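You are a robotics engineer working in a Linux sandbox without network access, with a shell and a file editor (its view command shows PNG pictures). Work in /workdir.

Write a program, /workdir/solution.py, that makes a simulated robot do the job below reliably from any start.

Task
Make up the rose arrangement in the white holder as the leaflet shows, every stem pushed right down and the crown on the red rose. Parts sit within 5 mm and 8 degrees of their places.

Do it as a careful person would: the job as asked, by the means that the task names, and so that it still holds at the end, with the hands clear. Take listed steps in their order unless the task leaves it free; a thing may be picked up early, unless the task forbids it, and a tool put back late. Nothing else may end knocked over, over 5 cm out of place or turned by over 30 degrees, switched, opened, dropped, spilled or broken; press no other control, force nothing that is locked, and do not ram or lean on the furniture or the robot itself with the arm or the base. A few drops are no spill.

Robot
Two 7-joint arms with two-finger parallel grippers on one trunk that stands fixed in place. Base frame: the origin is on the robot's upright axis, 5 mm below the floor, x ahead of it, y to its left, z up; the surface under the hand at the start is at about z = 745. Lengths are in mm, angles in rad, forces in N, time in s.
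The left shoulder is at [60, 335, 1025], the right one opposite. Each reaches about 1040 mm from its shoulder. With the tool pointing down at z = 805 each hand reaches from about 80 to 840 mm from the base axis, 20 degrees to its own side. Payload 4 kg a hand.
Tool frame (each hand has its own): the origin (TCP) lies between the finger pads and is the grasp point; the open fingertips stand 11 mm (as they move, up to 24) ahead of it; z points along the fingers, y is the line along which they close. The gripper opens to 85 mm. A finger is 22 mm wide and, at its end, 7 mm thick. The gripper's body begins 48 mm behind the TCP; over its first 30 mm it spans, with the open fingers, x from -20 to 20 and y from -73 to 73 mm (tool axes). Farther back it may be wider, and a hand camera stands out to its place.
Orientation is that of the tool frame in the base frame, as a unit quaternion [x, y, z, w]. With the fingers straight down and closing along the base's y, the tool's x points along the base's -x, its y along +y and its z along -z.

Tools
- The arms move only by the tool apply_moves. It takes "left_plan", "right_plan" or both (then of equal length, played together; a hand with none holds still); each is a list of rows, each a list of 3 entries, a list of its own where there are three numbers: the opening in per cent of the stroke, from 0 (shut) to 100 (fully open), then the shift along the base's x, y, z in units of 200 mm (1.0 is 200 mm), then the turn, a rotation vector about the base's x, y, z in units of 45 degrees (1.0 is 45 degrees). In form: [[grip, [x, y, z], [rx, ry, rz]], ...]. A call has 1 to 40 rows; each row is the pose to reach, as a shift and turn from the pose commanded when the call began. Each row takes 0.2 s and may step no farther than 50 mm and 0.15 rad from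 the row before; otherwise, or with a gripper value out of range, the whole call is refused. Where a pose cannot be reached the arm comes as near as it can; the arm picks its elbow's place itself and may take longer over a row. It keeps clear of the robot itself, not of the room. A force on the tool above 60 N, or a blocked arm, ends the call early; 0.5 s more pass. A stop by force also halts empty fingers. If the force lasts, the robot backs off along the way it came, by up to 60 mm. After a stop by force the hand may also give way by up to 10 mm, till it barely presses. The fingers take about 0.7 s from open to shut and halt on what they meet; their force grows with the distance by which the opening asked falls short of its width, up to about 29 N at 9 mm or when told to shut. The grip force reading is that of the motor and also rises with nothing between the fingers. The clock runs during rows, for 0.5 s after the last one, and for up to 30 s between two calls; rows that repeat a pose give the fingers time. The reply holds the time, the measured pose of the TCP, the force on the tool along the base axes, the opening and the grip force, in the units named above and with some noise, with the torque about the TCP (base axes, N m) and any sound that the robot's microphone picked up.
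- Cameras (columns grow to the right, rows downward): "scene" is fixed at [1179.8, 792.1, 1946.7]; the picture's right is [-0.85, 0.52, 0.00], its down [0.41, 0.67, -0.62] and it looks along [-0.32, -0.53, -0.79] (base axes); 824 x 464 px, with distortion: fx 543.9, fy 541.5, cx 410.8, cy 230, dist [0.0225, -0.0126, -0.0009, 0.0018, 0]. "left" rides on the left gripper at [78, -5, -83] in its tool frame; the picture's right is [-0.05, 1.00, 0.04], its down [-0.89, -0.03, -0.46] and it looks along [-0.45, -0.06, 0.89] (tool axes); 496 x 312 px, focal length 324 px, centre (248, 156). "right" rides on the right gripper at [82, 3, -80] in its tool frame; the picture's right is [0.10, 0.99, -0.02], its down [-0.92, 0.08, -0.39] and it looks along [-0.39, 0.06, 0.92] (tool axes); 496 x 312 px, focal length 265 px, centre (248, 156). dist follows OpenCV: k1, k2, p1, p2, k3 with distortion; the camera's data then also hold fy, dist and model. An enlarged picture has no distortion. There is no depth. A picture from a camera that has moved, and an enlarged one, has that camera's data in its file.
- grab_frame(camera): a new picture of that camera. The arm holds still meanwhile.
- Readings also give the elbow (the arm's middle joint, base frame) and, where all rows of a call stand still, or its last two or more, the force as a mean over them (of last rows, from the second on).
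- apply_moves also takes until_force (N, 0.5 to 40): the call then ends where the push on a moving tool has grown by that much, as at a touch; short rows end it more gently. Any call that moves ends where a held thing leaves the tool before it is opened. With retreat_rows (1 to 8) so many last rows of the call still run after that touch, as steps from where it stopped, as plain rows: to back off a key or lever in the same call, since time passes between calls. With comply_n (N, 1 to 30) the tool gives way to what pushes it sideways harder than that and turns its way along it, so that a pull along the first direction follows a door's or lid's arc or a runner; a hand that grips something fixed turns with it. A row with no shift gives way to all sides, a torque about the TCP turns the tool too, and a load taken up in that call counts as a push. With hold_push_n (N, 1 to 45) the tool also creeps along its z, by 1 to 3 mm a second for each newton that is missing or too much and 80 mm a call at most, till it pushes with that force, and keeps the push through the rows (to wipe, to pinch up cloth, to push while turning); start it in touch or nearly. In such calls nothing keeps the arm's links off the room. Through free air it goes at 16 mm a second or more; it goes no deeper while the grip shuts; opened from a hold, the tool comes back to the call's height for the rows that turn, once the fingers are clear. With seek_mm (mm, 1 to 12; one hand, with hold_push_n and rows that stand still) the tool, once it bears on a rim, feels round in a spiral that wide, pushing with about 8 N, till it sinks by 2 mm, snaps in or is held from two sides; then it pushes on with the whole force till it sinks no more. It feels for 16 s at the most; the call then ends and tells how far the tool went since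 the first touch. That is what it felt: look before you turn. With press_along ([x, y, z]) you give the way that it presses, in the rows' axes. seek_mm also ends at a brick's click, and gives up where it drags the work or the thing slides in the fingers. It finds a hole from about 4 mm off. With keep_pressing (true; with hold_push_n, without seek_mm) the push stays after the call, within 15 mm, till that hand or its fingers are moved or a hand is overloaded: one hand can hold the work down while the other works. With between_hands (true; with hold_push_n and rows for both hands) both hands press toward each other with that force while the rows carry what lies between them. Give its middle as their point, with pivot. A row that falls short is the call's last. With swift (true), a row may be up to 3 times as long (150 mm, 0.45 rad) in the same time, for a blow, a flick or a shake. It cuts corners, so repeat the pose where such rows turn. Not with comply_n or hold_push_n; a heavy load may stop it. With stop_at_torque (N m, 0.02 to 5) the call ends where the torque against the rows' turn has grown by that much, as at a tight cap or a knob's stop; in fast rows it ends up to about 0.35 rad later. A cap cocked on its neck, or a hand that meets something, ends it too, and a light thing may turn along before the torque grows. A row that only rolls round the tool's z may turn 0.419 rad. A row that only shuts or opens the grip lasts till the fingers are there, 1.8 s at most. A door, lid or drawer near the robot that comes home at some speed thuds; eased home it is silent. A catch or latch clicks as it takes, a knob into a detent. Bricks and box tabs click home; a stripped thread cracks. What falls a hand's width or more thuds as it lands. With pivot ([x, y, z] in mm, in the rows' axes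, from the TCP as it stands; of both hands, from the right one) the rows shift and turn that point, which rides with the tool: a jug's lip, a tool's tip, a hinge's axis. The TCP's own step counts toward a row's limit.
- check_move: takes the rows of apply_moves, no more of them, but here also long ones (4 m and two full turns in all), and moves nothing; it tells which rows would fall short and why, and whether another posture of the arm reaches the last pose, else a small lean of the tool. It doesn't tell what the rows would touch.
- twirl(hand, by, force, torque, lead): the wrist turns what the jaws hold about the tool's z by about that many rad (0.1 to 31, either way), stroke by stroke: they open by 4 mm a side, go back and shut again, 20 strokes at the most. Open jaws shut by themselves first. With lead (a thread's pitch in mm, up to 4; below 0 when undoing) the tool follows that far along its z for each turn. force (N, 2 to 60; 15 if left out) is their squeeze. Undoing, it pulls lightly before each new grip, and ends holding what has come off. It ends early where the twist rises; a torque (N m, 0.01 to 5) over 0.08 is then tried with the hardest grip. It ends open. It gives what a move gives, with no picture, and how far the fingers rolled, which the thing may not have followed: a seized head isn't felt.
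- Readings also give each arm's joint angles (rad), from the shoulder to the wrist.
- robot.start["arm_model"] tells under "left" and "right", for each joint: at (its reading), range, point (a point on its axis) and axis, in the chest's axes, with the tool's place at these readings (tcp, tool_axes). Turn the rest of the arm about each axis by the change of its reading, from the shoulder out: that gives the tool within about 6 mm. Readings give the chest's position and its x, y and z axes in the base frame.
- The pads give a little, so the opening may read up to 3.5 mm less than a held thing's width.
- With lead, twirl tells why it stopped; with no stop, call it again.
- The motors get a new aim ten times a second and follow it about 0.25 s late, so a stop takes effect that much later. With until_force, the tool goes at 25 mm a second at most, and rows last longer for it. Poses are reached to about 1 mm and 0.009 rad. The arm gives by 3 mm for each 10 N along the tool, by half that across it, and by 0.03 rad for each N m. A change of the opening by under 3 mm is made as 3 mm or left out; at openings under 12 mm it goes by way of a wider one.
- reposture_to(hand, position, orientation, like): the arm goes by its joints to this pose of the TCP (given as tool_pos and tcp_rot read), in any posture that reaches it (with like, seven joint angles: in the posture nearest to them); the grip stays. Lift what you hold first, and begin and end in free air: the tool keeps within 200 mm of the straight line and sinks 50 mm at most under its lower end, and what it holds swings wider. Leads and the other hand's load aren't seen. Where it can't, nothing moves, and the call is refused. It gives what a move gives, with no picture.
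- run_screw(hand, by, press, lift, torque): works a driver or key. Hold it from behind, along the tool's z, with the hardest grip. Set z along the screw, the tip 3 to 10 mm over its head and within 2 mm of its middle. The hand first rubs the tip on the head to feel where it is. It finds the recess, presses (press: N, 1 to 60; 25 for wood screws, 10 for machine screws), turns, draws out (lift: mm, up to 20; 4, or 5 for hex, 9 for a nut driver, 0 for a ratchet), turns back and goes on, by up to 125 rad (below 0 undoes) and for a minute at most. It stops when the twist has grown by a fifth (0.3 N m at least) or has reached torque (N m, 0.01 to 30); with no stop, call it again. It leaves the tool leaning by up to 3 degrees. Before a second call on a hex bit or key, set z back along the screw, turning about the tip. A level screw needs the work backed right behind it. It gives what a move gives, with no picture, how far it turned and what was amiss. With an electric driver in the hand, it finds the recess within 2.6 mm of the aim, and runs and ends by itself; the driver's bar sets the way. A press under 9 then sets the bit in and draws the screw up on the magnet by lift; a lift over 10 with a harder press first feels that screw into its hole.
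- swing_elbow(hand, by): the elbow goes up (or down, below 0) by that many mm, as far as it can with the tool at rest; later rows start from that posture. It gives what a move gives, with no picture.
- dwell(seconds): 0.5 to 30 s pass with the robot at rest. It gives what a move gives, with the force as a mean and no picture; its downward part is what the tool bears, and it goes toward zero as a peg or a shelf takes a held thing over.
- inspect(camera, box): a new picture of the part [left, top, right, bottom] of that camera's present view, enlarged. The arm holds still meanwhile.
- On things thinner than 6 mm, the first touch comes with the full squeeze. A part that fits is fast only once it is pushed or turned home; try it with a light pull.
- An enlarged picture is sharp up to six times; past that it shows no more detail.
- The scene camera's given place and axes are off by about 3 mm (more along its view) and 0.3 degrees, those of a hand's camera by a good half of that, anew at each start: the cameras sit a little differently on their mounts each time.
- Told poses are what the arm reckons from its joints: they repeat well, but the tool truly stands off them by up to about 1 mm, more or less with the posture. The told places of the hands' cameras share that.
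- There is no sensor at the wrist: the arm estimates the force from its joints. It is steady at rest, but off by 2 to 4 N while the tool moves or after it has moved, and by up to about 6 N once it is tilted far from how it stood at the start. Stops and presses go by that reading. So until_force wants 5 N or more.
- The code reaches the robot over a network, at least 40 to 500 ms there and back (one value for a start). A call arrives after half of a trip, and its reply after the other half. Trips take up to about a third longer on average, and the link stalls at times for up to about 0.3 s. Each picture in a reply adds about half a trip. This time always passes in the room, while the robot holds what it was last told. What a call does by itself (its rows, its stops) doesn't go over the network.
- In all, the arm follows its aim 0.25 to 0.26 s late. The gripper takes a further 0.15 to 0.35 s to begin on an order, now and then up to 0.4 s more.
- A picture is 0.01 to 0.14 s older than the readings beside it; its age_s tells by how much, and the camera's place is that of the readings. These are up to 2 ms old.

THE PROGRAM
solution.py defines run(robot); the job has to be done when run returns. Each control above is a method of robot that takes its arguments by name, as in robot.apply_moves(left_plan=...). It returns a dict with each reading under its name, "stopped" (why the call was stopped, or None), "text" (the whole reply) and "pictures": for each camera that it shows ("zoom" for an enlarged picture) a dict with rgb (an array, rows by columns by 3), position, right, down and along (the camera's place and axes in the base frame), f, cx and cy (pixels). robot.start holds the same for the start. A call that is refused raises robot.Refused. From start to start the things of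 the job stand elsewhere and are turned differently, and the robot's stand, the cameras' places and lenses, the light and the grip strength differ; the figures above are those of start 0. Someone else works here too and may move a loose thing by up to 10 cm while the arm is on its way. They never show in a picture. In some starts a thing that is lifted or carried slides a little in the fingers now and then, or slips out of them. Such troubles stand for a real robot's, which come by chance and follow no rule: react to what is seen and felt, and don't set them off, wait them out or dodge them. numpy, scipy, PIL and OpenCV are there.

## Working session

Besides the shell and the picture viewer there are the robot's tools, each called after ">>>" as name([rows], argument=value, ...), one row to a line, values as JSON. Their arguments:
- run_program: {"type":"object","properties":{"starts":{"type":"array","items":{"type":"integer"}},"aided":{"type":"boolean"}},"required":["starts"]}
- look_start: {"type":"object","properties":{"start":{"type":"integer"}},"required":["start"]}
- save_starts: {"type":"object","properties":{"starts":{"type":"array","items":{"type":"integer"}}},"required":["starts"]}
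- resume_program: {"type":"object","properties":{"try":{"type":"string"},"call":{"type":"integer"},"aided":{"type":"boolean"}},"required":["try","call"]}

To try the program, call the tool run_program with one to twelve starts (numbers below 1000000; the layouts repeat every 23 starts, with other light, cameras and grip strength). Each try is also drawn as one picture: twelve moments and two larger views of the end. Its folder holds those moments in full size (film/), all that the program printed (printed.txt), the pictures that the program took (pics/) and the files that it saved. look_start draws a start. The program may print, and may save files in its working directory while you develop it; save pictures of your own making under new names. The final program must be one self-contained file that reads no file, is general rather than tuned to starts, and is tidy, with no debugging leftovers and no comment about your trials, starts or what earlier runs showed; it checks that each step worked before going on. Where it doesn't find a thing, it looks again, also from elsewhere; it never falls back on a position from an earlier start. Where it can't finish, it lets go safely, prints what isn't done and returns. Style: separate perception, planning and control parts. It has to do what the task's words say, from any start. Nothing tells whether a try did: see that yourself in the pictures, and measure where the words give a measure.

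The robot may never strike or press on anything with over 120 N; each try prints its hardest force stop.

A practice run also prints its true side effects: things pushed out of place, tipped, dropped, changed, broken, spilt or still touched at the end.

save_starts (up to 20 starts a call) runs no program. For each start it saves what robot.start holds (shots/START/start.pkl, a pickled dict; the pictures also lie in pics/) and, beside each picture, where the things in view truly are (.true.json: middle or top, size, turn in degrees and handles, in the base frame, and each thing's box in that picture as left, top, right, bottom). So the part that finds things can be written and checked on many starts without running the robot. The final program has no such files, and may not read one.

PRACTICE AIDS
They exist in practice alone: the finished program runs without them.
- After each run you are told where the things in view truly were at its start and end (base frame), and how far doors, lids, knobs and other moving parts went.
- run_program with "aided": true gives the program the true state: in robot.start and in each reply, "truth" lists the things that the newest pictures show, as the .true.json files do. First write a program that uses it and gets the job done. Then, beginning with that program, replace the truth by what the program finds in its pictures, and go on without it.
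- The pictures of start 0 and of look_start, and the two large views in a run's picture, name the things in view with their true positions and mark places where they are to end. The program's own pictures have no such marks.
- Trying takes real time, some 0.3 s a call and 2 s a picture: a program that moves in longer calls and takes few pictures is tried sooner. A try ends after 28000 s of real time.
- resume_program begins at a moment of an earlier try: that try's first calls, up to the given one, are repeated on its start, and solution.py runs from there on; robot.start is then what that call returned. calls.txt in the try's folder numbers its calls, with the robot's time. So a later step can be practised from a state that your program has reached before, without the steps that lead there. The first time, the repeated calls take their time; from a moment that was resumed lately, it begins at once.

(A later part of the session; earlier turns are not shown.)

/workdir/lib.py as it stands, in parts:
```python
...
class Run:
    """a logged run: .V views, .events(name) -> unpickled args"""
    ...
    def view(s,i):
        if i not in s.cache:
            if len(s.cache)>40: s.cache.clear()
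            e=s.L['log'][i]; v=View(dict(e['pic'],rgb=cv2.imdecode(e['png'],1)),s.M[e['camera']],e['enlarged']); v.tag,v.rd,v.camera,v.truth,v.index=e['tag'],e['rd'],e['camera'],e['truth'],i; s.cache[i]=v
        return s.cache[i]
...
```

```bash
cd /workdir && python3 cs.py '035_*' | cut -c1-250 | head -30; cat exp/rec.py | head -150
```

```text
035 141 458 r+2+0 t3 c+6+1 | r+3+0 t4 c+9+0 | r+2+0 t3 c+1+0 | r+2+0 t3 c+1+1 | r+3+0 t4 c+3+1 | r+3+0 t4 c+3+1 | r+3+0 t4 c+3+1 =3.2
035 142 481 r+2+1 t2 c+4+1 | r+3+0 t3 c+9+0 | r+2+0 t2 c-0+1 | r+1+0 t2 c+0+0 | r-1-0 t0 c-4+1 | r-1-0 t0 c-4+1 | r-1-0 t0 c-4+1 =4.1
035 142 529 r+0+1 t0 c+0+1 | r+3-0 t4 c+10+0 | r+2+0 t3 c+3+1 | r+2+0 t3 c+1+1 | r+2+0 t4 c+3+2 | r+2+0 t4 c+3+2 | r+2+0 t4 c+3+2 =3.6
035 143 501 r+2+1 t3 c+6+1 | r+4+1 t4 c+10+0 | r+2+1 t3 c+2-1 | r+2+1 t3 c+1+0 | r+2+1 t4 c+4+1 | r+2+1 t4 c+4+1 | r+2+1 t4 c+4+1 =3.6
035 144 490 r+2+0 t2 c+6+2 | r+3-0 t5 c+10+0 y+7 | r+2+0 t4 c+4+0 | r+2+0 t4 c+2+0 | r+2+0 t4 c+3-0 | r+2+0 t4 c+3-0 | r+2+0 t4 c+3-0 =3.2
035 145 693 r+1+0 t3 c+5-1 | r+3+0 t4 c+8-0 | r+1+1 t3 c+1+2 | r+1+0 t3 c+1+1 | r+2+1 t3 c+3+1 | r+2+1 t3 c+3+1 | r+2+1 t3 c+3+1 =3.2
035 146 518 r+2-0 t2 c+5-1 | r+3+0 t4 c+10+0 | r+2-1 t3 c+1-2 | r+2-0 t2 c+1-1 | r+2+1 t2 c+0+2 | r-2+1 t2 c-5+3 | r-2+1 t2 c-5+3 =6.1
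035 146 588 r+2+1 t2 c+5-0 | r+2+0 t4 c+10-0 | r+2+0 t4 c+2+0 | r+2+0 t3 c+1-0 | r+2+0 t4 c+3+1 | r+2+0 t4 c+3+1 | r+2+0 t4 c+3+1 =3.2
035 147 596 r+2+1 t3 c+6+1 | r+3+1 t5 c+10+0 | r+2+0 t4 c+3+1 y+8 | r+2+0 t4 c+1-0 | r+2+0 t4 c+4-0 | r+2+0 t4 c+4-0 | r+2+0 t4 c+4-0 =3.6
035 148 586 r+2+0 t3 c+6+1 | r+3+0 t4 c+10+0 y+7 | r+1+0 t3 c+0+1 | r+2+0 t3 c+1+0 | r+2-1 t4 c+3-1 | r+2-1 t4 c+3-1 | r+2-1 t4 c+3-1 =3.2
035 149 527 r+2+1 t3 c+5-0 | r+3+0 t4 c+9+0 | r+1+1 t3 c+1+1 | r+1+1 t2 c+1-0 | r-1+1 t1 c-3+2 | r-1+1 t1 c-3+2 | r-1+1 t1 c-3+2 =3.2
035 150 602 r+2-1 t4 c+3-1 | r+2-1 t4 c+7+0 | r+0-1 t2 c-1-1 | r+0+0 t2 c-1-1 | r-2+0 t0 c-5+0 | r-2+0 t0 c-5+0 | r-2+0 t0 c-5+0 =5.0
035 151 452 r+3+0 t3 c+7-1 | r+4+1 t5 c+11+0 | r+2-1 t4 c+6-4 | r+1-1 t3 c+4-2 | r+1-2 t3 c+4-6 | r+1-2 t3 c+4-6 | r+1-2 t3 c+4-6 =7.1
035 151 498 r+2+0 t3 c+3-1 | r+4-0 t4 c+9+0 | r+1-0 t3 c+1-2 | r+1-0 t3 c+1-2 | r+2-1 t3 c+3-3 | r+2-1 t3 c+3-3 | r+2-1 t3 c+3-3 =4.1
035 152 549 r+1-1 t3 c+4-1 | r+3+0 t4 c+10-0 | r+1+0 t3 c+1+1 | r+1+0 t3 c+1+0 | r+3+0 t4 c+3+0 | r+3+0 t4 c+3+0 | r+3+0 t4 c+3+0 =2.8

# ======== development logging only
import pickle, time, sys, traceback
np.set_printoptions(precision=1,suppress=True,linewidth=200)
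LOG=[]; CALLS=[]; EV=[]; T0=time.time(); G={}
def say(*a): print('[%4d|%4d|c%d|p%d]'%(time.time()-T0,G.get('time',0),G.get('calls',0),len(LOG)),*a,file=open('log.txt','a'))
def _record(self,picture,camera,enlarged=False,_old=Cameras._view):
    rd=self.arms['left'].readings; f=sys._getframe(); names=[]
    while f: names.append(f.f_code.co_name); f=f.f_back
    names=[n for n in names if n not in ('_record','whole','close_up','_close_up','<listcomp>','<dictcomp>','w')]
    LOG.append(dict(pic={k:v for k,v in picture.items() if k!='rgb'},png=cv2.imencode('.jpg',np.ascontiguousarray(picture['rgb']),[cv2.IMWRITE_JPEG_QUALITY,100,cv2.IMWRITE_JPEG_SAMPLING_FACTOR,cv2.IMWRITE_JPEG_SAMPLING_FACTOR_444])[1],camera=camera,enlarged=enlarged,tag=names[0],
       truth=G.get('truth'),rd={k:v for k,v in rd.items() if k.startswith(('left_','right_','time'))}))
    v=_old(self,picture,camera,enlarged); v.index=len(LOG)-1; G['mountings']=self.mountings; return v
Cameras._view=_record
class _P(pickle.Pickler):
    def persistent_id(self,o):
        if isinstance(o,View): return ('view',o.index)
        if isinstance(o,type) and o.__name__ in globals() and globals()[o.__name__] is o and o.__module__==Pose.__module__: return ('class',o.__name__)
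def snap(o):
    import io; b=io.BytesIO(); _P(b).dump(o); return b.getvalue()
def event(name,*a): EV.append((name,len(LOG),G.get('calls',0),snap(a)))
def vs_truth(kind,pose):
    c=pose.point(0,0,kind.length/2); C=[t for t in G.get('truth') or [] if kind.name.split()[0] in t['name']]
    if not C: return ''
    t=min(C,key=lambda t:norm(t['centre']-c))
    return 'ERR %s tilt %.1f/%d'%(c-t['centre'],np.degrees(angle_between(pose.z,UP)),t['tilt'])+(' yaw %.0f'%np.degrees(wrap(bearing(pose.x)-np.radians(t['yaw']),np.pi)) if kind.name=='butterfly' else '')
def hook(owner,name,after=None,before=None):
    old=owner[name] if isinstance(owner,dict) else getattr(owner,name)
    def w(*a,**k):
        if before: before(*a,**k)
        r=old(*a,**k)
        if after: after(r,*a,**k)
        return r
    if isinstance(owner,dict): owner[name]=w
    else: setattr(owner,name,w)
def lean(h): return np.degrees(np.arctan2(-h.r[2,0],-h.r[2,2]))
def tdesc(t): return '%s%s(%d,%d,%d t%d|%d/%d)'%(t.kind.name[:3],'^' if t.stands else '',*t.middle,np.degrees(angle_between(t.pose.z,UP)),t.best*100,t.second*100)
for _n in ('take_stock','track_holder','check_place','review'):
    if hasattr(Scene,_n): hook(Scene,_n,before=lambda *a,_n=_n,**k:event(_n,*a))
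for _n in ('find_held','find_again'): hook(globals(),_n,before=lambda *a,_n=_n:event(_n,*a))
for _n in ('pick','seat','lay_down','poke','shove'): hook(Planner,_n,before=lambda *a,_n=_n,**k:event(_n,*a))
hook(Scene,'take_stock',lambda r,s,v:say('stock',bool(r),len(v),' '.join(tdesc(t) for t in s.fixtures[:2]+s.loose)))
hook(Scene,'track_holder',lambda r,s,v:say('  holder',r,s.holder.top,'%.1f'%np.degrees(s.holder.yaw),*[(t['centre'][:2],t['yaw']) for t in G.get('truth') or [] if 'holder' in t['name']]))
if hasattr(Scene,'check_place'): hook(Scene,'check_place',lambda r,s,v,k,p:say('CHECK',k.name,p,r,*((tdesc(s.seated[p]),str(s.flaw(p))+' flaws %.1f %.1f %.1f'%(s.offset(p,k.middle)[2],norm(s.offset(p,k.middle)[:2]),s.turned(p)),vs_truth(k,s.seated[p].pose),'| seat',vs_truth(k,s.seat(p))) if r else (vs_truth(k,s.seat(p)),))))
hook(globals(),'find_again',lambda r,t,v:say('  again',tdesc(r[0]),'%.2f'%r[1],'moved',r[0].middle-t.middle,vs_truth(t.kind,r[0].pose)))
hook(globals(),'measure_stem',lambda r,*a:G.update(doubt='%.1f/%.1f'%(r[1],np.degrees(r[2]))))
hook(globals(),'find_held',lambda r,v,k,p,e:say('  held',len(v),r[1],G.pop('doubt',''),'tip moved',p.local(r[0].p)-p.local(e.p),'swung %.1f'%np.degrees(angle_between(r[0].z,e.z)),vs_truth(k,r[0])))
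hook(globals(),'calibrate',lambda r,h,s,m:say('calib',len(s),h.top,'%.1f %.3f'%(np.degrees(h.yaw),h.scale),'max %.2f'%max(norm(x.errors(h).mean(axis=0)) for x in s)))
hook(Planner,'pick',lambda r,*a,**k:say('PICK',r and '%s %s cost %.1f lean %d w%d direct %s'%(r.hand,tdesc(r.thing),r.cost,lean(r.thing.pose.inverse()@r.tool),r.grip.opening,r.direct)))
hook(Planner,'shove',lambda r,*a,**k:say('SHOVE',r and '%s %s cost %.1f %s'%(r.hand,tdesc(r.thing),r.cost,r.rise)))
hook(Planner,'poke',lambda r,*a,**k:say('PRESS',r and r.tool.p))
hook(Planner,'seat',lambda r,*a:say('  seat',r and (r.place,r.short)))
hook(Planner,'lay_down',lambda r,*a:say('  LAY',r and r.tool.p))
hook(Arm,'push',lambda r,a,g,s,f:(r>1.5 or s<4) and say('  push left %.1f'%r,'F',a._read('ft_force'),'w',a.width))
hook(Arm,'grip',lambda r,a,o:o==0 and say('  shut',a.width))
hook(Trouble,'__init__',lambda r,t,*a:say('  !',type(t).__name__,*a))
def _travel(s,goal,posture,solids,floor,_old=Arm.travel):
    try: _old(s,goal,posture,solids,floor)
    except Trouble: event('travel',Router(s.kinematics,s.balls,solids,floor),s.pose,s.joints,goal,posture); raise
Arm.travel=_travel
class _Robot:
    def __init__(s,r): s.r=r; s.start=r.start; s.Refused=r.Refused; G['truth']=r.start.get('truth')
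    def __getattr__(s,n):
        def call(**k):
            G['calls']=G.get('calls',0)+1
            try: r=getattr(s.r,n)(**k)
            except s.Refused as e: say('  REFUSED',n,str(e)[:200]); raise
            G.update({x:r[x] for x in ('time','truth') if x in r}); f=sys._getframe(); names=[]
            while f: names.append(f.f_code.co_name); f=f.f_back
            CALLS.append(dict(c=G['calls'],n=n,by=[x for x in names[1:9] if x not in('w','_move')],truth=r.get('truth'),pics=list(r.get('pictures') or []),rd={k:v for k,v in r.items() if k.startswith(('left_','right_','time'))}))
            snd=[(x,r[x]) for x in r if 'sound' in x or 'heard' in x]
            if n=='check_move' and 'fall short' in r['text']: say('  cm',' '.join(r['text'].split())[:330])
            if snd or r['stopped'] and 'until_force' not in k: say('  STOP',r['stopped'],snd)
            elif r['stopped'] and r['stopped'][:25] not in G.setdefault('seen',set()): G['seen'].add(r['stopped'][:25]); say('  stop',r['stopped'])
            return r
        return call
def run(robot,_run=run):
    import builtins; globals()['print']=lambda *a,**k:builtins.print(*a,**k) if k or not a[0].startswith('Setback') else say(*a)
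    try: _run(_Robot(robot))
    except Exception: say(traceback.format_exc()); print('CRASH')
    finally:
        try:
            if G.get('truth'): G['truth']=robot.grab_frame(camera='scene')['truth']
        except Exception: pass
        say('END'); pickle.dump(dict(start={k:v for k,v in robot.start.items() if k!='pictures'},end=G.get('truth'),log=LOG,calls=CALLS,events=EV,mountings=snap(G.get('mountings'))),open('log.pkl','wb'))
Florist.PATIENCE=10
hook(Handler,'straighten',before=lambda h,p:say('STRAIGHTEN',p))
```

```bash
cd /workdir && grep "stock" runs/035_start149/log.txt | cut -c1-420 | head; cat v.py; cat lib.py | head -80; cat src/18_find.py | sed -n 1,263p
```

```text
[ 108|  96|c43|p20] stock False 8 lea(997,-324,1003 t0|74/73) blo(529,-278,748 t0|69/56) cre^(570,-216,821 t3|87/75) cre^(583,-285,820 t4|82/77) cre^(515,-261,821 t1|81/76) but^(649,-315,870 t2|77/74) red^(459,-305,845 t1|76/75) but^(588,-349,870 t4|76/68) cre(417,-116,772 t90|70/65) cre(403,-374,772 t90|71/55) but^(534,-390,871 t4|50/41) fri(902,124,814 t0|48/41) cro(978,-233,761 t0|54/30)
[ 166| 120|c50|p23] stock True 11 lea(997,-324,1003 t0|74/73) blo(529,-278,748 t0|69/56) cre^(570,-216,821 t3|87/75) cre^(583,-285,820 t4|82/77) cre^(516,-262,821 t2|81/77) but^(649,-315,870 t2|77/74) red^(459,-305,845 t2|77/74) but^(588,-349,871 t4|76/67) cre(417,-116,771 t90|70/66) cre(403,-374,772 t90|70/64) cre(315,-243,772 t90|64/54) but^(534,-391,870 t4|49/40) fri(902,124,814 t0|48/41) cro(978,-233,761 t0|54/30
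[ 732| 826|c455|p115] stock False 7 lea(997,-324,1003 t0|74/73) blo(529,-278,748 t0|69/56)
[ 739| 826|c455|p115] stock False 7 lea(997,-324,1003 t0|74/73) blo(529,-278,748 t0|69/56)
[ 763| 852|c461|p118] stock False 10 lea(997,-324,1003 t0|74/73) blo(529,-278,748 t0|69/56)
[ 808| 904|c487|p131] stock False 7 lea(997,-324,1003 t0|74/73) blo(529,-278,748 t0|69/56)
[ 815| 904|c487|p131] stock False 7 lea(997,-324,1003 t0|74/73) blo(529,-278,748 t0|69/56)
[ 844| 936|c494|p134] stock True 10 lea(997,-324,1003 t0|74/73) blo(529,-278,748 t0|69/56) cro(726,158,761 t0|66/60)
from lib import *
R=Run(sys.argv[1]); I=[j for a in sys.argv[2:] for j in (range(int(a.split('-')[0]),int(a.split('-')[1])+1) if '-' in a else [int(a)])]
show([label(fitw(bgr(R.view(i)),*((496,330) if len(I)<10 else (400,260))),'%d %s %s'%(i,R.view(i).camera,R.view(i).tag)) for i in I],3 if len(I)<10 else 4)
import glob as _g
for _f in sorted(_g.glob('/workdir/src/*.py')): exec(compile(open(_f).read(),_f,'exec'))
from sv import load,DIRS
from mont import mont
import sys,time,pickle
def views_of(L):
    M={n:Mounting() for n in HANDS+('scene',)}
    V=[]
    for e in L['log']:
        v=View(e['pic'],M[e['camera']],abs(e['pic']['f']-L['start']['pictures'][e['camera']]['f'])>1); v.tag=e['tag']; v.rd=e['rd']; v.camera=e['camera']; V.append(v)
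    return V,M
def truth(L,n): return [t for t in L['start']['truth'] if n in t['name']]
def bgr(v): return v.rgb[:,:,::-1].copy()
def grey(m): return cv2.cvtColor((np.clip(np.nan_to_num(m),0,1)*255).astype(np.uint8),cv2.COLOR_GRAY2BGR)
def survey(d):
    L=load(d); V,M=views_of(L); ho=truth(L,'holder')[0]
    H=Holder(np.array([*ho['centre'][:2],844.])+[15,-15,0]); S=[]
    for v in V:
        if v.project(H.top)[1]<1.2 or not v.shows(H.top): continue
        s=Sighting(v,H,45,0.1 if S else np.pi/3)
        if len(s.numbers)>=6: S.append(s); H.top,H.yaw=s.top,s.yaw
    calibrate(H,S,M); return L,V,H
def dots(im,v,pts,c=(0,0,255),r=1,k=1):
    for p in v.project(np.reshape(pts,(-1,3)))[0]:
        if np.abs(p).max()<5000: cv2.circle(im,tuple(((p*k+(k-1)/2)*16).round().astype(int)),int(r*16),c,-1,cv2.LINE_AA,4)
def draw(v,things,k=1):
    im=cv2.resize(bgr(v),None,fx=k,fy=k,interpolation=cv2.INTER_CUBIC)
    for t in things:
        if t is None: continue
        for s in t.solids():
            if isinstance(s,Lathe):
                if isinstance(t.kind,Frill): dots(im,v,t.pose.place(t.kind.radius*heading(circle(40))+t.kind.middle*UP),(0,0,255),1,k)
                else: dots(im,v,outline(v,s.pose[None],s.section,24)[0],(255,0,0) if 'red' in t.kind.name else (0,0,255),1,k)
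            elif isinstance(s,Rod): dots(im,v,np.linspace(s.a,s.b,4),(255,0,255),1,k)
            else: dots(im,v,s.pose.place(np.array(np.meshgrid(*[[-1,1]]*3)).reshape(3,-1).T*s.half),(255,0,0),1.5,k)
    return im
def compare(L,things):
    T=[t for t in L['start']['truth'] if 'holder' not in t['name'] and any(w in t['name'] for w in ('rose','butterfly','crown','frill','stem block'))]; out=[]
    for t in things:
        if t is None: out.append('NONE'); continue
        if t.kind.name=='leaflet': continue
        c=t.pose.point(0,0,t.kind.half[2] if t.kind.name=='block' else t.kind.length/2); C=[x for x in T if t.kind.name.split()[0] in x['name']]
        x=min(C,key=lambda x:norm(x['centre']-c)) if C else None
        if x is None or norm(x['centre']-c)>15: out.append('EXTRA %s %s'%(t.kind.name,c.round())); continue
        T.remove(x); out.append('%s%.1f/%d'%(t.kind.name[:3],norm(x['centre']-c),np.degrees(angle_between(t.pose.z,UP))-x['tilt']))
    return ' '.join(out+['MISSING %s %s t%d'%(x['name'],x['centre'],x['tilt']) for x in T])
import io
class Run:
    """a logged run: .V views, .events(name) -> unpickled args"""
    def __init__(s,d):
        if not d.startswith('runs/'): d='runs/'+d.replace('_','_start')
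        s.d=d; s.L=pickle.load(open(d+'/log.pkl','rb')); s.cache={}; s.M=s.un(s.L['mountings'])
        if not hasattr(s.M['left'],'casts'):
            for m in s.M.values(): m.casts={False:[],True:[]}
            f0={}
            for i,e in enumerate(s.L['log']):
                e['enlarged']=abs(f0.setdefault(e['camera'],e['pic']['f'])-e['pic']['f'])>1
                if i<30: s.view(i)
    def view(s,i):
        if i not in s.cache:
            if len(s.cache)>40: s.cache.clear()
            e=s.L['log'][i]; v=View(dict(e['pic'],rgb=cv2.imdecode(e['png'],1)),s.M[e['camera']],e['enlarged']); v.tag,v.rd,v.camera,v.truth,v.index=e['tag'],e['rd'],e['camera'],e['truth'],i; s.cache[i]=v
        return s.cache[i]
    def un(s,b):
        class U(pickle.Unpickler):
            def persistent_load(u,p): return s.view(p[1]) if p[0]=='view' else globals()[p[1]]
        return U(io.BytesIO(b)).load()
    def events(s,name,p=None):
        for n,pi,c,b in s.L['events']:
            if n==name and (p is None or pi in np.atleast_1d(p)): yield pi,s.un(b)
    def event(s,name,p): return list(s.events(name,p))[-1][1]
def label(im,t): cv2.putText(im,str(t),(4,16),0,0.55,(0,0,255),1,cv2.LINE_AA); return im
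def fitw(im,w=496,h=330):
    k=min(w/im.shape[1],h/im.shape[0]); return cv2.resize(im,None,fx=k,fy=k,interpolation=cv2.INTER_AREA)
def show(ims,cols=3,out='viz/a.png'):
    import os
    if os.path.exists(out): os.remove(out)
    mont(ims,out,cols,1)
def true_err(v,kind,pose):
    c=pose.point(0,0,kind.length/2); C=[t for t in v.truth or [] if kind.name.split()[0] in t['name']]


# ---------------------------------------------------------------- Perception: finding things

def fit(kind, views, seeds, shift, swing, match=None, pivot=0.0, tries=1, penalty=lambda poses: 0):
    """The thing near one of the seed poses that the pictures bear out best."""
    match = match or kind.match

    def score(poses):
        return support(match, views, poses).sum(axis=0) - penalty(poses)

    seeds = joined([seeds])
    found = joined([climb(score, seeds[k], shift, swing, pivot) for k in np.argsort(-score(seeds))[:tries]])
    best = found[np.argmax(score(found))]
    return Thing(kind, best, views, support(match, views, best[None])[:, 0])


def fit_pearls(views, kind, rough):
    """The crown near a rough pose, measured by its eight pearls."""
    layers = {view: kind.pearliness(view, rough.p) for view in views}

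    def match(view, poses):
        return np.nan_to_num(view.sample(poses.place(kind.pearl_ring[::6]), layers[view])).mean(axis=1)

    tilts = turn(grid_around(np.zeros(3), 14, 7) / 100)
    shifts = upright(np.vstack([grid_around(height * UP, 5, 1.25) for height in range(-4, 5, 2)]), circle(80)[:10])
    seeds = (rough @ Pose(kind.length * (UP - tilt[:, 2]), tilt) @ shifts for tilt in tilts)
    seeds = joined([some[cheapest(-support(match, views, some).sum(axis=0), 1)] for some in seeds])
    return fit(kind, views, seeds, 0.7, 0.04, match, kind.length, 4, lambda poses: 0.003 * norm(poses.p - rough.p))


def patches(views, tone, level, height, smallest, largest):
    """Middles of the patches of a tone that have a fitting area (mm2), taken to be at a height."""
    places = []
    for view in views:
        for pixels in blobs(view.tones[..., tone] > level):
            if len(pixels) > 8:
                place = view.at_height(pixels.mean(axis=0), height)
                if smallest < len(pixels) / view.project(place)[1] ** 2 < largest:
                    places.append(place)
    return np.reshape(places, (-1, 3))


def find_leaflet(views, kind, near):
    seeds = []
    right, up = kind.PRINTS[0][:2]
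    for height in range(225, 320, 15):
        places = patches(views, GREEN, 0.15, kind.table + up * height, 900, 9000)
        prints = upright(thinned(places[norm(places - near) < 650], 8), circle(48))
        seeds.append(prints @ Pose(-height * kind.on_face(right, up), np.eye(3)))
    if len(joined(seeds).p):
        leaflet = fit(kind, views, joined(seeds), 10, [0, 0, 0.06], tries=3)
        return leaflet if leaflet.best > 0.4 else None


def find_block(views, kind, near, radius):
    def wooden(view, spots):
        return soft(view.sample(places[:, None] + spots + 2 * kind.half[2] * UP)[..., WARM], 0.2).mean(axis=1)

    places, inside, outside = grid_around(near, radius, 12), grid_around(0 * UP, 90, 30), 165 * heading(circle(12))
    merit = np.max([wooden(view, inside) - 0.7 * wooden(view, outside) for view in views], axis=0)
    seeds = upright(places[cheapest(-merit, 1200)], circle(36)[:18])
    rough = fit(kind, views, seeds, [8, 8, 0], [0, 0, 0.08], partial(kind.match, width=12)).pose
    block = fit(kind, views, upright(rough.p[None], bearing(rough.x) + circle(2)), [3, 3, 0], [0, 0, 0.03], tries=2)
    return block if block.best > 0.45 else None


def find_frill(views, kind, near, radius):
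    """The frill standing level, with its foot at the height of near."""
    rough = fit(kind, views, upright(grid_around(near, radius, 8)), [4, 4, 0], 0, partial(kind.match, width=14))
    frill = fit(kind, views, rough.pose, [2, 2, 0], 0)
    return frill if frill.best > 0.3 else None


def find_crown(views, kind, near, radius, solids):
    places = patches(views, WARM, 0.3, near[2] + kind.middle, 80, 1500)
    places = places[(norm(places - near) < radius) & (distance_to(solids, places) > 10)]
    if len(places):
        seeds = upright((thinned(places, 6)[:, None] + grid_around(-kind.middle * UP, 12, 3)).reshape(-1, 3))
        crown = fit(kind, views, seeds, [2, 2, 0], 0)
        return crown if crown.best > 0.45 and crown.second > 0.3 else None


def stem_points(views, tone, near, radius, height, solids):
    """Points in the room that two or more pictures show on something thin of that tone."""
    scales = [view.f / norm(view.pose.p - near) for view in views]
    layers = [cv2.morphologyEx(view.tones[..., tone], cv2.MORPH_TOPHAT, disc(14 * scale)) for view, scale in zip(views, scales)]
    found = [np.zeros((0, 3))]
    for view, layer, scale in zip(views, layers, scales):
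        crest = (layer > 0.09) & (layer > 0.85 * cv2.dilate(layer, disc(5)))
        pixels = thinned(np.argwhere(crest)[:, ::-1], 5 * scale)
        pixels = pixels[norm(view.at_height(pixels, near[2]) - near) < radius]
        if len(pixels):
            points = np.stack([view.at_height(pixels, near[2] + z) for z in np.arange(1, height, 2.0)], axis=1)
            votes = sum(soft(second.sample(points, thin), 0.1) * (angle_between(second.pose.p - points, view.pose.p - points) > 0.2)
                        for second, thin in zip(views, layers))
            enough = np.maximum(0.45, 0.7 * votes.max(axis=1, keepdims=True))
            found.append(points[(votes > enough) & (votes >= ndimage.maximum_filter1d(votes, 11))])
    points = thinned(np.vstack(found), 3)
    return points[distance_to(solids, points) > 0]


def stem_seeds(views, tone, points):
    """Poses of stems that begin at one of the points and run through another; the best of those that are alike."""
    points = points[::len(points) // 1500 + 1]
    spans = norm(points[:, None] - points)
    first, second = np.nonzero((spans > 9) & (spans < 50))
    lines = thinned(np.hstack([points[first], 20 * unit(points[second] - points[first])]), 3)
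    lines = lines[::len(lines) // 12000 + 1]
    seeds = Pose(lines[:, :3] - lines[:, 3:] / 8, axes_from(lines[:, 3:], np.cross(UP, lines[:, 3:]) + 1e-6))
    if not len(lines):
        return seeds
    order = np.argsort(-support(lambda view, poses: sum(stem_match(view, poses, tone, 30)), views, seeds).sum(axis=0))
    return seeds[order[np.sort(np.unique(np.floor(lines[order] / 6), axis=0, return_index=True)[1])[:2500]]]


def find_loose(views, kinds, count, near, radius, solids):
    """Up to count stemmed parts of the kinds that lie about in any attitude; near is on the table."""
    def unsteady(kind, poses):
        ends = poses.place([(0, 0, 3), (0, 0, kind.middle)])
        room = np.minimum(distance_to(solids + solids_of(found), ends), ends[..., 2] - near[2])
        sunk = np.maximum(0, [0, kind.thickness / 3] - room).sum(axis=1)
        return 0.1 * (sunk + np.maximum(0, room[:, 1] - kind.radius - 6))

    tone, found = kinds[0].tone, []
    views = [view.copy() for view in views]
    seeds = stem_seeds(views, tone, stem_points(views, tone, near, radius, 150, solids))
    for _ in range(count + 12):
        if len(found) == count or not len(seeds.p):
            break
        thing = max((fit(kind, views, seeds, 2.5, 0.1, pivot=kind.stem / 2, tries=2, penalty=partial(unsteady, kind)) for kind in kinds),
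                    key=lambda thing: thing.clarity - unsteady(thing.kind, thing.pose[None])[0])
        if thing.best < 0.4:
            break
        if thing.best > 0.5 and thing.second > 0.3 and thing.pose.z[2] < thing.kind.steepest:
            found.append(thing)
            thing.views = [view.copy() for view in thing.views]
        for view in views:
            view.erase(tone, np.linspace(thing.pose.p, thing.middle, 30), 4.5)
            view.erase(tone, thing.pose.point(0, 0, thing.kind.stem + 15)[None], thing.kind.radius)
        seeds = seeds[distance_to(thing.solids(), seeds.p) > 4]
    return found


def righted(pose):
    """A stem that leans from wall to wall of its hole, stood upright in the middle."""
    return Pose(pose.point(0, 0, HALF_HOLE) - HALF_HOLE * UP, axes_from(UP, pose.x))


def fit_standing(views, kind, pose, loosely=False):
    """A part whose tip is at the bottom of a hole, and how it leans and is turned there. Loosely, it may be stuck higher up."""
    def strain(poses):
        height = np.maximum(0, poses.p[:, 2] - pose.p[2]) * loosely
        aside = righted(poses).p - pose.p - np.outer(height, UP)
        lean = np.maximum(0, angle_between(poses.z, UP) - 0.085 - 0.004 * height)
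        return 10 * lean + 0.05 * norm(aside) ** 2 + 0.008 * height + 0.3 * np.minimum(angle_between(poses.x, pose.x), 0.7)

    leans = turn(grid_around(np.zeros(3), 80, 20) / 1000)
    ways = upright(np.outer(range(0, 1 + 30 * loosely, 6), UP), np.radians(range(-90, 90, 10) if isinstance(kind, Butterfly) else [0]))
    seeds = pose @ ways[:, None] @ Pose(HALF_HOLE * (UP - leans[..., 2]), leans)
    thing = fit(kind, views, seeds, 0.5 + loosely * UP, [0.015, 0.015, 0.08], kind.standing_match, HALF_HOLE, 2, strain)
    thing.stands = True
    return thing


def find_standing(views, block, roses, butterfly):
    """The roses and butterflies that stand in the block's holes. A butterfly may have been stood in a rose's hole."""
    found = []
    for number, tip in enumerate(block.pose.place(block.kind.bottoms)):
        for kinds, enough in [(roses, 1.15), ([butterfly], 0.8)] if number < len(Block.ROSE_HOLES) else [([butterfly], 0.4)]:
            thing = max((fit_standing(views, kind, Pose(tip, block.pose.r)) for kind in kinds), key=lambda thing: thing.clarity)
            if thing.clarity > enough:
                found.append(thing)
                break
    return found


def find_again(thing, views):
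    """A part as new pictures show it together with the earlier ones, and how clearly the new ones do."""
    kind, every = thing.kind, thing.views[-4:] + 2 * views
    match = kind.standing_match if thing.stands and kind.stem else kind.match
    if thing.stands and kind.stem:
        found = fit_standing(every, kind, righted(thing.pose))
    elif kind.stem or thing.pose.z[2] < 0.999:
        found = fit(kind, every, thing.pose, 1.5, 0.04, pivot=kind.middle)
    else:
        found = fit(kind, every, thing.pose, [2, 2, 0], 0)
    if isinstance(kind, Crown):
        return found, fit_pearls(views, kind, found.pose).best
    return found, support(match, views, found.pose[None]).max()


# ---------------------------------------------------------------- Perception: measuring a part in the hand

def covered(profiles, step):
    """How far each profile keeps its first value before it falls to its last, and by how much it falls."""
    high, low = profiles[..., :4].mean(axis=-1, keepdims=True), profiles[..., -5:].mean(axis=-1, keepdims=True)
    shares = np.clip((profiles - low) / np.maximum(high - low, 1e-3), 0, 1)
    return step * shares.sum(axis=-1), np.nan_to_num(high - low)[..., 0]


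def trace_stem(view, kind, pose):
    """Points that a picture shows on the middle line of a stem, past its head, and in the middle of its round end if that is clear."""
    turned = facing(view, pose, 0)[0]
    line = pose.place(np.outer(np.arange(5, kind.stem - 2, 2.0), UP))
    offsets = np.arange(0.125, 6.5, 0.25)[:, None] * np.array([1, -1])[:, None, None] * turned.y
    sides, contrast = covered(view.sample(line[:, None, None] + offsets)[..., kind.tone], 0.25)
    clear = (contrast.min(axis=1) > 0.08) & (np.abs(sides.sum(axis=1) - 2 * STEM_RADIUS) < 1.6)
    clear &= sight_is_free(view.pose.p, line, kind.solids(pose)[:1], 3)
    line = (line + (sides[:, :1] - sides[:, 1:]) / 2 * turned.y)[clear]
    if clear.sum() < 4:
        return line[:0], line[:0]
    outward = -unit(across(pose.z, unit(view.pose.p - pose.p)))
    start = pose.point(0, 0, STEM_RADIUS) - 1.5 * outward
    run, contrast = covered(view.sample(start + np.arange(0.125, 8.5, 0.25)[None, :, None] * outward)[..., kind.tone], 0.25)
    end = start + (run[:, None] - sides[clear].mean()) * outward
    return line, end[(contrast > 0.08) & clear[:4].any()]


def measure_stem(views, kind, rough, slid):
    """The pose of a held stem from pictures by its own hand, the scene camera and the other hand, with the doubt of tip and lean."""
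    traces = [trace_stem(view, kind, rough) for view in views]
    camera_errors = np.c_[[0.35, 0.9] + [0.5] * (len(views) - 2)]

    def posed(values):
        return rough @ Pose(values[:3], turn(np.r_[values[3:5], 0]))

    def misfit(values):
        pose = posed(values)
        parts = [values[:5] / [8, 8, 8, 0.2, 0.2], values[5:], slid(pose) / [4, 0.9, 4]]
        for view, (line, end), offset in zip(views, traces, values[5:].reshape(-1, 3) * camera_errors):
            eye = view.pose.p
            parts.append(dot(line + offset - pose.p, unit(np.cross(pose.z, line - eye))) / 0.3)
            parts.append(dot(end + offset - pose.point(0, 0, STEM_RADIUS), unit(across(pose.z, unit(end - eye)))) / 0.4)
        return np.concatenate(parts)

    result = least_squares(misfit, np.zeros(5 + 3 * len(views)), loss="soft_l1", f_scale=2)
    doubt = np.sqrt(np.diag(np.linalg.pinv(result.jac.T @ result.jac))) * max(1, np.abs(result.x[5:]).max() / 2)
    return posed(result.x), norm(doubt[:3] * [1, 1, 0.4]), doubt[3:5].max()


def find_held(views, kind, pads, expected):
    """The pose of a part that may have swung and slid between the pads, and whether the pictures make it sure."""
    swings = turn(np.radians([(x, y, 0) for x in (-6, 0, 6) for y in range(-60, 61, 4)]))
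    slides = np.array([(x, 0, z) for x in range(-8, 9, 4) for z in range(-4, 9, 4)] + [-drop * pads.r[2] for drop in range(12, 29, 4)])
    motions = Pose(np.repeat(slides, len(swings), axis=0), np.tile(swings, (len(slides), 1, 1)))

    def slid(poses):
        return pads.local(poses.point(*expected.local(pads.p)))

    def strayed(poses):
        slide = slid(poses)
        return 0.2 * soft(dot(slide, slide), 150) + 0.01 * slide[:, 1] ** 2 + 0.3 * norm(turn_between(expected.r, poses.r))

    rough = fit(kind, views, pads @ motions @ pads.inverse() @ expected, 1.5, 0.04, pivot=kind.middle, tries=2, penalty=strayed)
    if isinstance(kind, Crown):
        crown = max((fit_pearls(views, kind, pose) for pose in (expected, rough.pose)), key=lambda crown: crown.clarity)
        return crown.pose, crown.best > 0.4
    if not kind.stem:
        return rough.pose, rough.second > 0.3
    pose = measure_stem(views, kind, rough.pose, slid)[0]
    pose, tip_doubt, lean_doubt = measure_stem(views, kind, pose, slid)
    return pose, tip_doubt < 1.8 and lean_doubt < 0.02
```

```bash
cd /workdir && python3 v.py 035_149 108-117 124 131-133 && python3 - <<'E'
from lib import *
R=Run('035_149')
for i in (0,50,108,131):
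    print(i,[(t['name'],t['centre']) for t in R.view(i).truth if 'crown' in t['name']])
E
cat src/46_viewpoints.py
```

```text
0 [('little crown', [726.0, 159.0, 760.0])]
50 [('little crown', [726.0, 159.0, 760.0])]
108 [('little crown', [726.0, 159.0, 760.0])]
131 [('little crown', [726.0, 159.0, 760.0])]


# ---------------------------------------------------------------- Planning: where to look from

def backdrop_is_free(eyes, targets, solids):
    return sight_is_free(targets + 500 * unit(targets - eyes), targets, solids)


def eyes_around(target, distances, elevations):
    """Camera places on shells round a target."""
    azimuth, elevation, distance = np.meshgrid(circle(24), np.radians(elevations), distances)
    ways = heading(azimuth) * np.cos(elevation)[..., None] + np.sin(elevation)[..., None] * UP
    return np.unique((target + distance[..., None] * ways).reshape(-1, 3).round(1), axis=0)


def viewpoints(kinematics, joints, mount, balls, target, eyes, eye_cost, solids, floor, roll=0.0):
    """Tool poses and postures that aim a hand's camera at the target from one of the eyes, best first."""
    eye_cost = np.where(norm(eyes - kinematics.shoulder) < 900, eye_cost, np.inf)
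    usable = cheapest(eye_cost, 200)
    if not len(usable):
        return []
    rolls = turn(np.outer(circle(18), UP)) @ turn([-0.12, 0, 0])
    axes = axes_from(target - eyes[usable])[:, None] @ rolls
    tools = Pose(np.repeat(eyes[usable], len(rolls), axis=0), axes.reshape(-1, 3, 3)) @ mount.inverse()
    options, cost = kinematics.postures(tools)
    cost += 0.15 * norm(options - joints) + (1.0 if roll else 0.04) * (options[..., 6] - roll) ** 2
    order = cheapest(cost.min(axis=1) + np.repeat(eye_cost[usable], len(rolls)), 700)
    postures = options[order, cost[order].argmin(axis=1)]
    if len(order):
        clear = kinematics.gap(postures, balls, solids, floor) > 28
        order, postures = order[clear], postures[clear]
    return [(tools[order[k]], postures[k]) for k in (0, 5, 20, 80, 200) if k < len(order)]


def side_views(target, eye, blockers, backdrop):
    """Eyes round an upright target and their costs, low where they see it well and a quarter turn from another eye."""
    eyes = eyes_around(target, [290, 370, 460], [20, 35, 50])
    cost = 4 * np.cos(bearing(eyes - target) - bearing(eye - target)) ** 2 + norm(eyes - target) / 200
    return eyes, cost + 8 * ~sight_is_free(eyes, target, blockers) + 2 * ~backdrop_is_free(eyes, target, backdrop)


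def resting_poses(kinematics, work, eye):
    """Poses and postures out to an arm's own side, those first that are far from the work and don't hide it from an eye."""
    ways = heading(kinematics.side * np.linspace(0.6, 1.9, 6))
    poses = Pose(kinematics.shoulder + 380 * ways + 110 * UP, axes_from(-UP, ways))
    options, cost = kinematics.postures(poses)
    postures = options[np.arange(len(ways)), cost.argmin(axis=1)]
    arms = [kinematics.solids(posture, 15) for posture in postures]
    cost = [3 * np.mean(~sight_is_free(eye, work, arm)) + 3 * ramp(norm(across(work - place, UP)).min(), 450, 150) + 0.05 * k
            for k, (arm, place) in enumerate(zip(arms, poses.p))]
    return [(poses[k], postures[k]) for k in np.argsort(cost)]


def next_view(scene, views, aimed, focus):
    """The spot of the table that most needs another look, eyes round it, and the cost of each of them."""
    solids = scene.holder.solids() + solids_of(thing for thing in scene.fixtures + scene.loose if not thing.kind.stem)
    spots = grid_around(scene.foot + 15 * UP, scene.EXTENT, 40)
    spots[distance_to(solids, spots) < 0] += 55 * UP
    spots = spots[distance_to(solids, spots) > 8]
    if scene.block:
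        spots = np.vstack([spots] + [scene.block.pose.place(scene.block.kind.bottoms) + height * UP for height in (90, 130)])
    need = 0.03 + ramp(scene.over_table(spots), -190, -60) + (0 if focus is None else 4 * ramp(norm(across(spots - focus, UP)), 170, 70))
    sights = [np.zeros_like(spots)]
    for view in views:
        shown = view.shows(spots, 25) & (view.project(spots)[1] > 0.42)
        shown[shown] = sight_is_free(view.pose.p, spots[shown], solids)
        sights.append(shown[:, None] * unit(view.pose.p - spots))
        need[shown] *= 0.55
    for target in aimed:
        need[norm(spots - target) < 150] *= 0.75
    near = norm(spots[:, None] - spots) < 170
    middle = np.argmax(near @ need)
    wanted = cheapest(-need * near[middle], 30)
    eyes = eyes_around(spots[middle], [400, 470], [48, 60, 72])
    alike = np.max([dot(unit(eyes[:, None] - spots[wanted]), sight[wanted]) for sight in sights], axis=0)
    gains = sight_is_free(eyes[:, None], spots[wanted], solids) * (0.3 + ramp(alike, 1, 0.8))
    return spots[middle], eyes, norm(across(eyes - spots[middle], UP)) / 300 - 4 * gains @ need[wanted] / need[wanted].sum()
```

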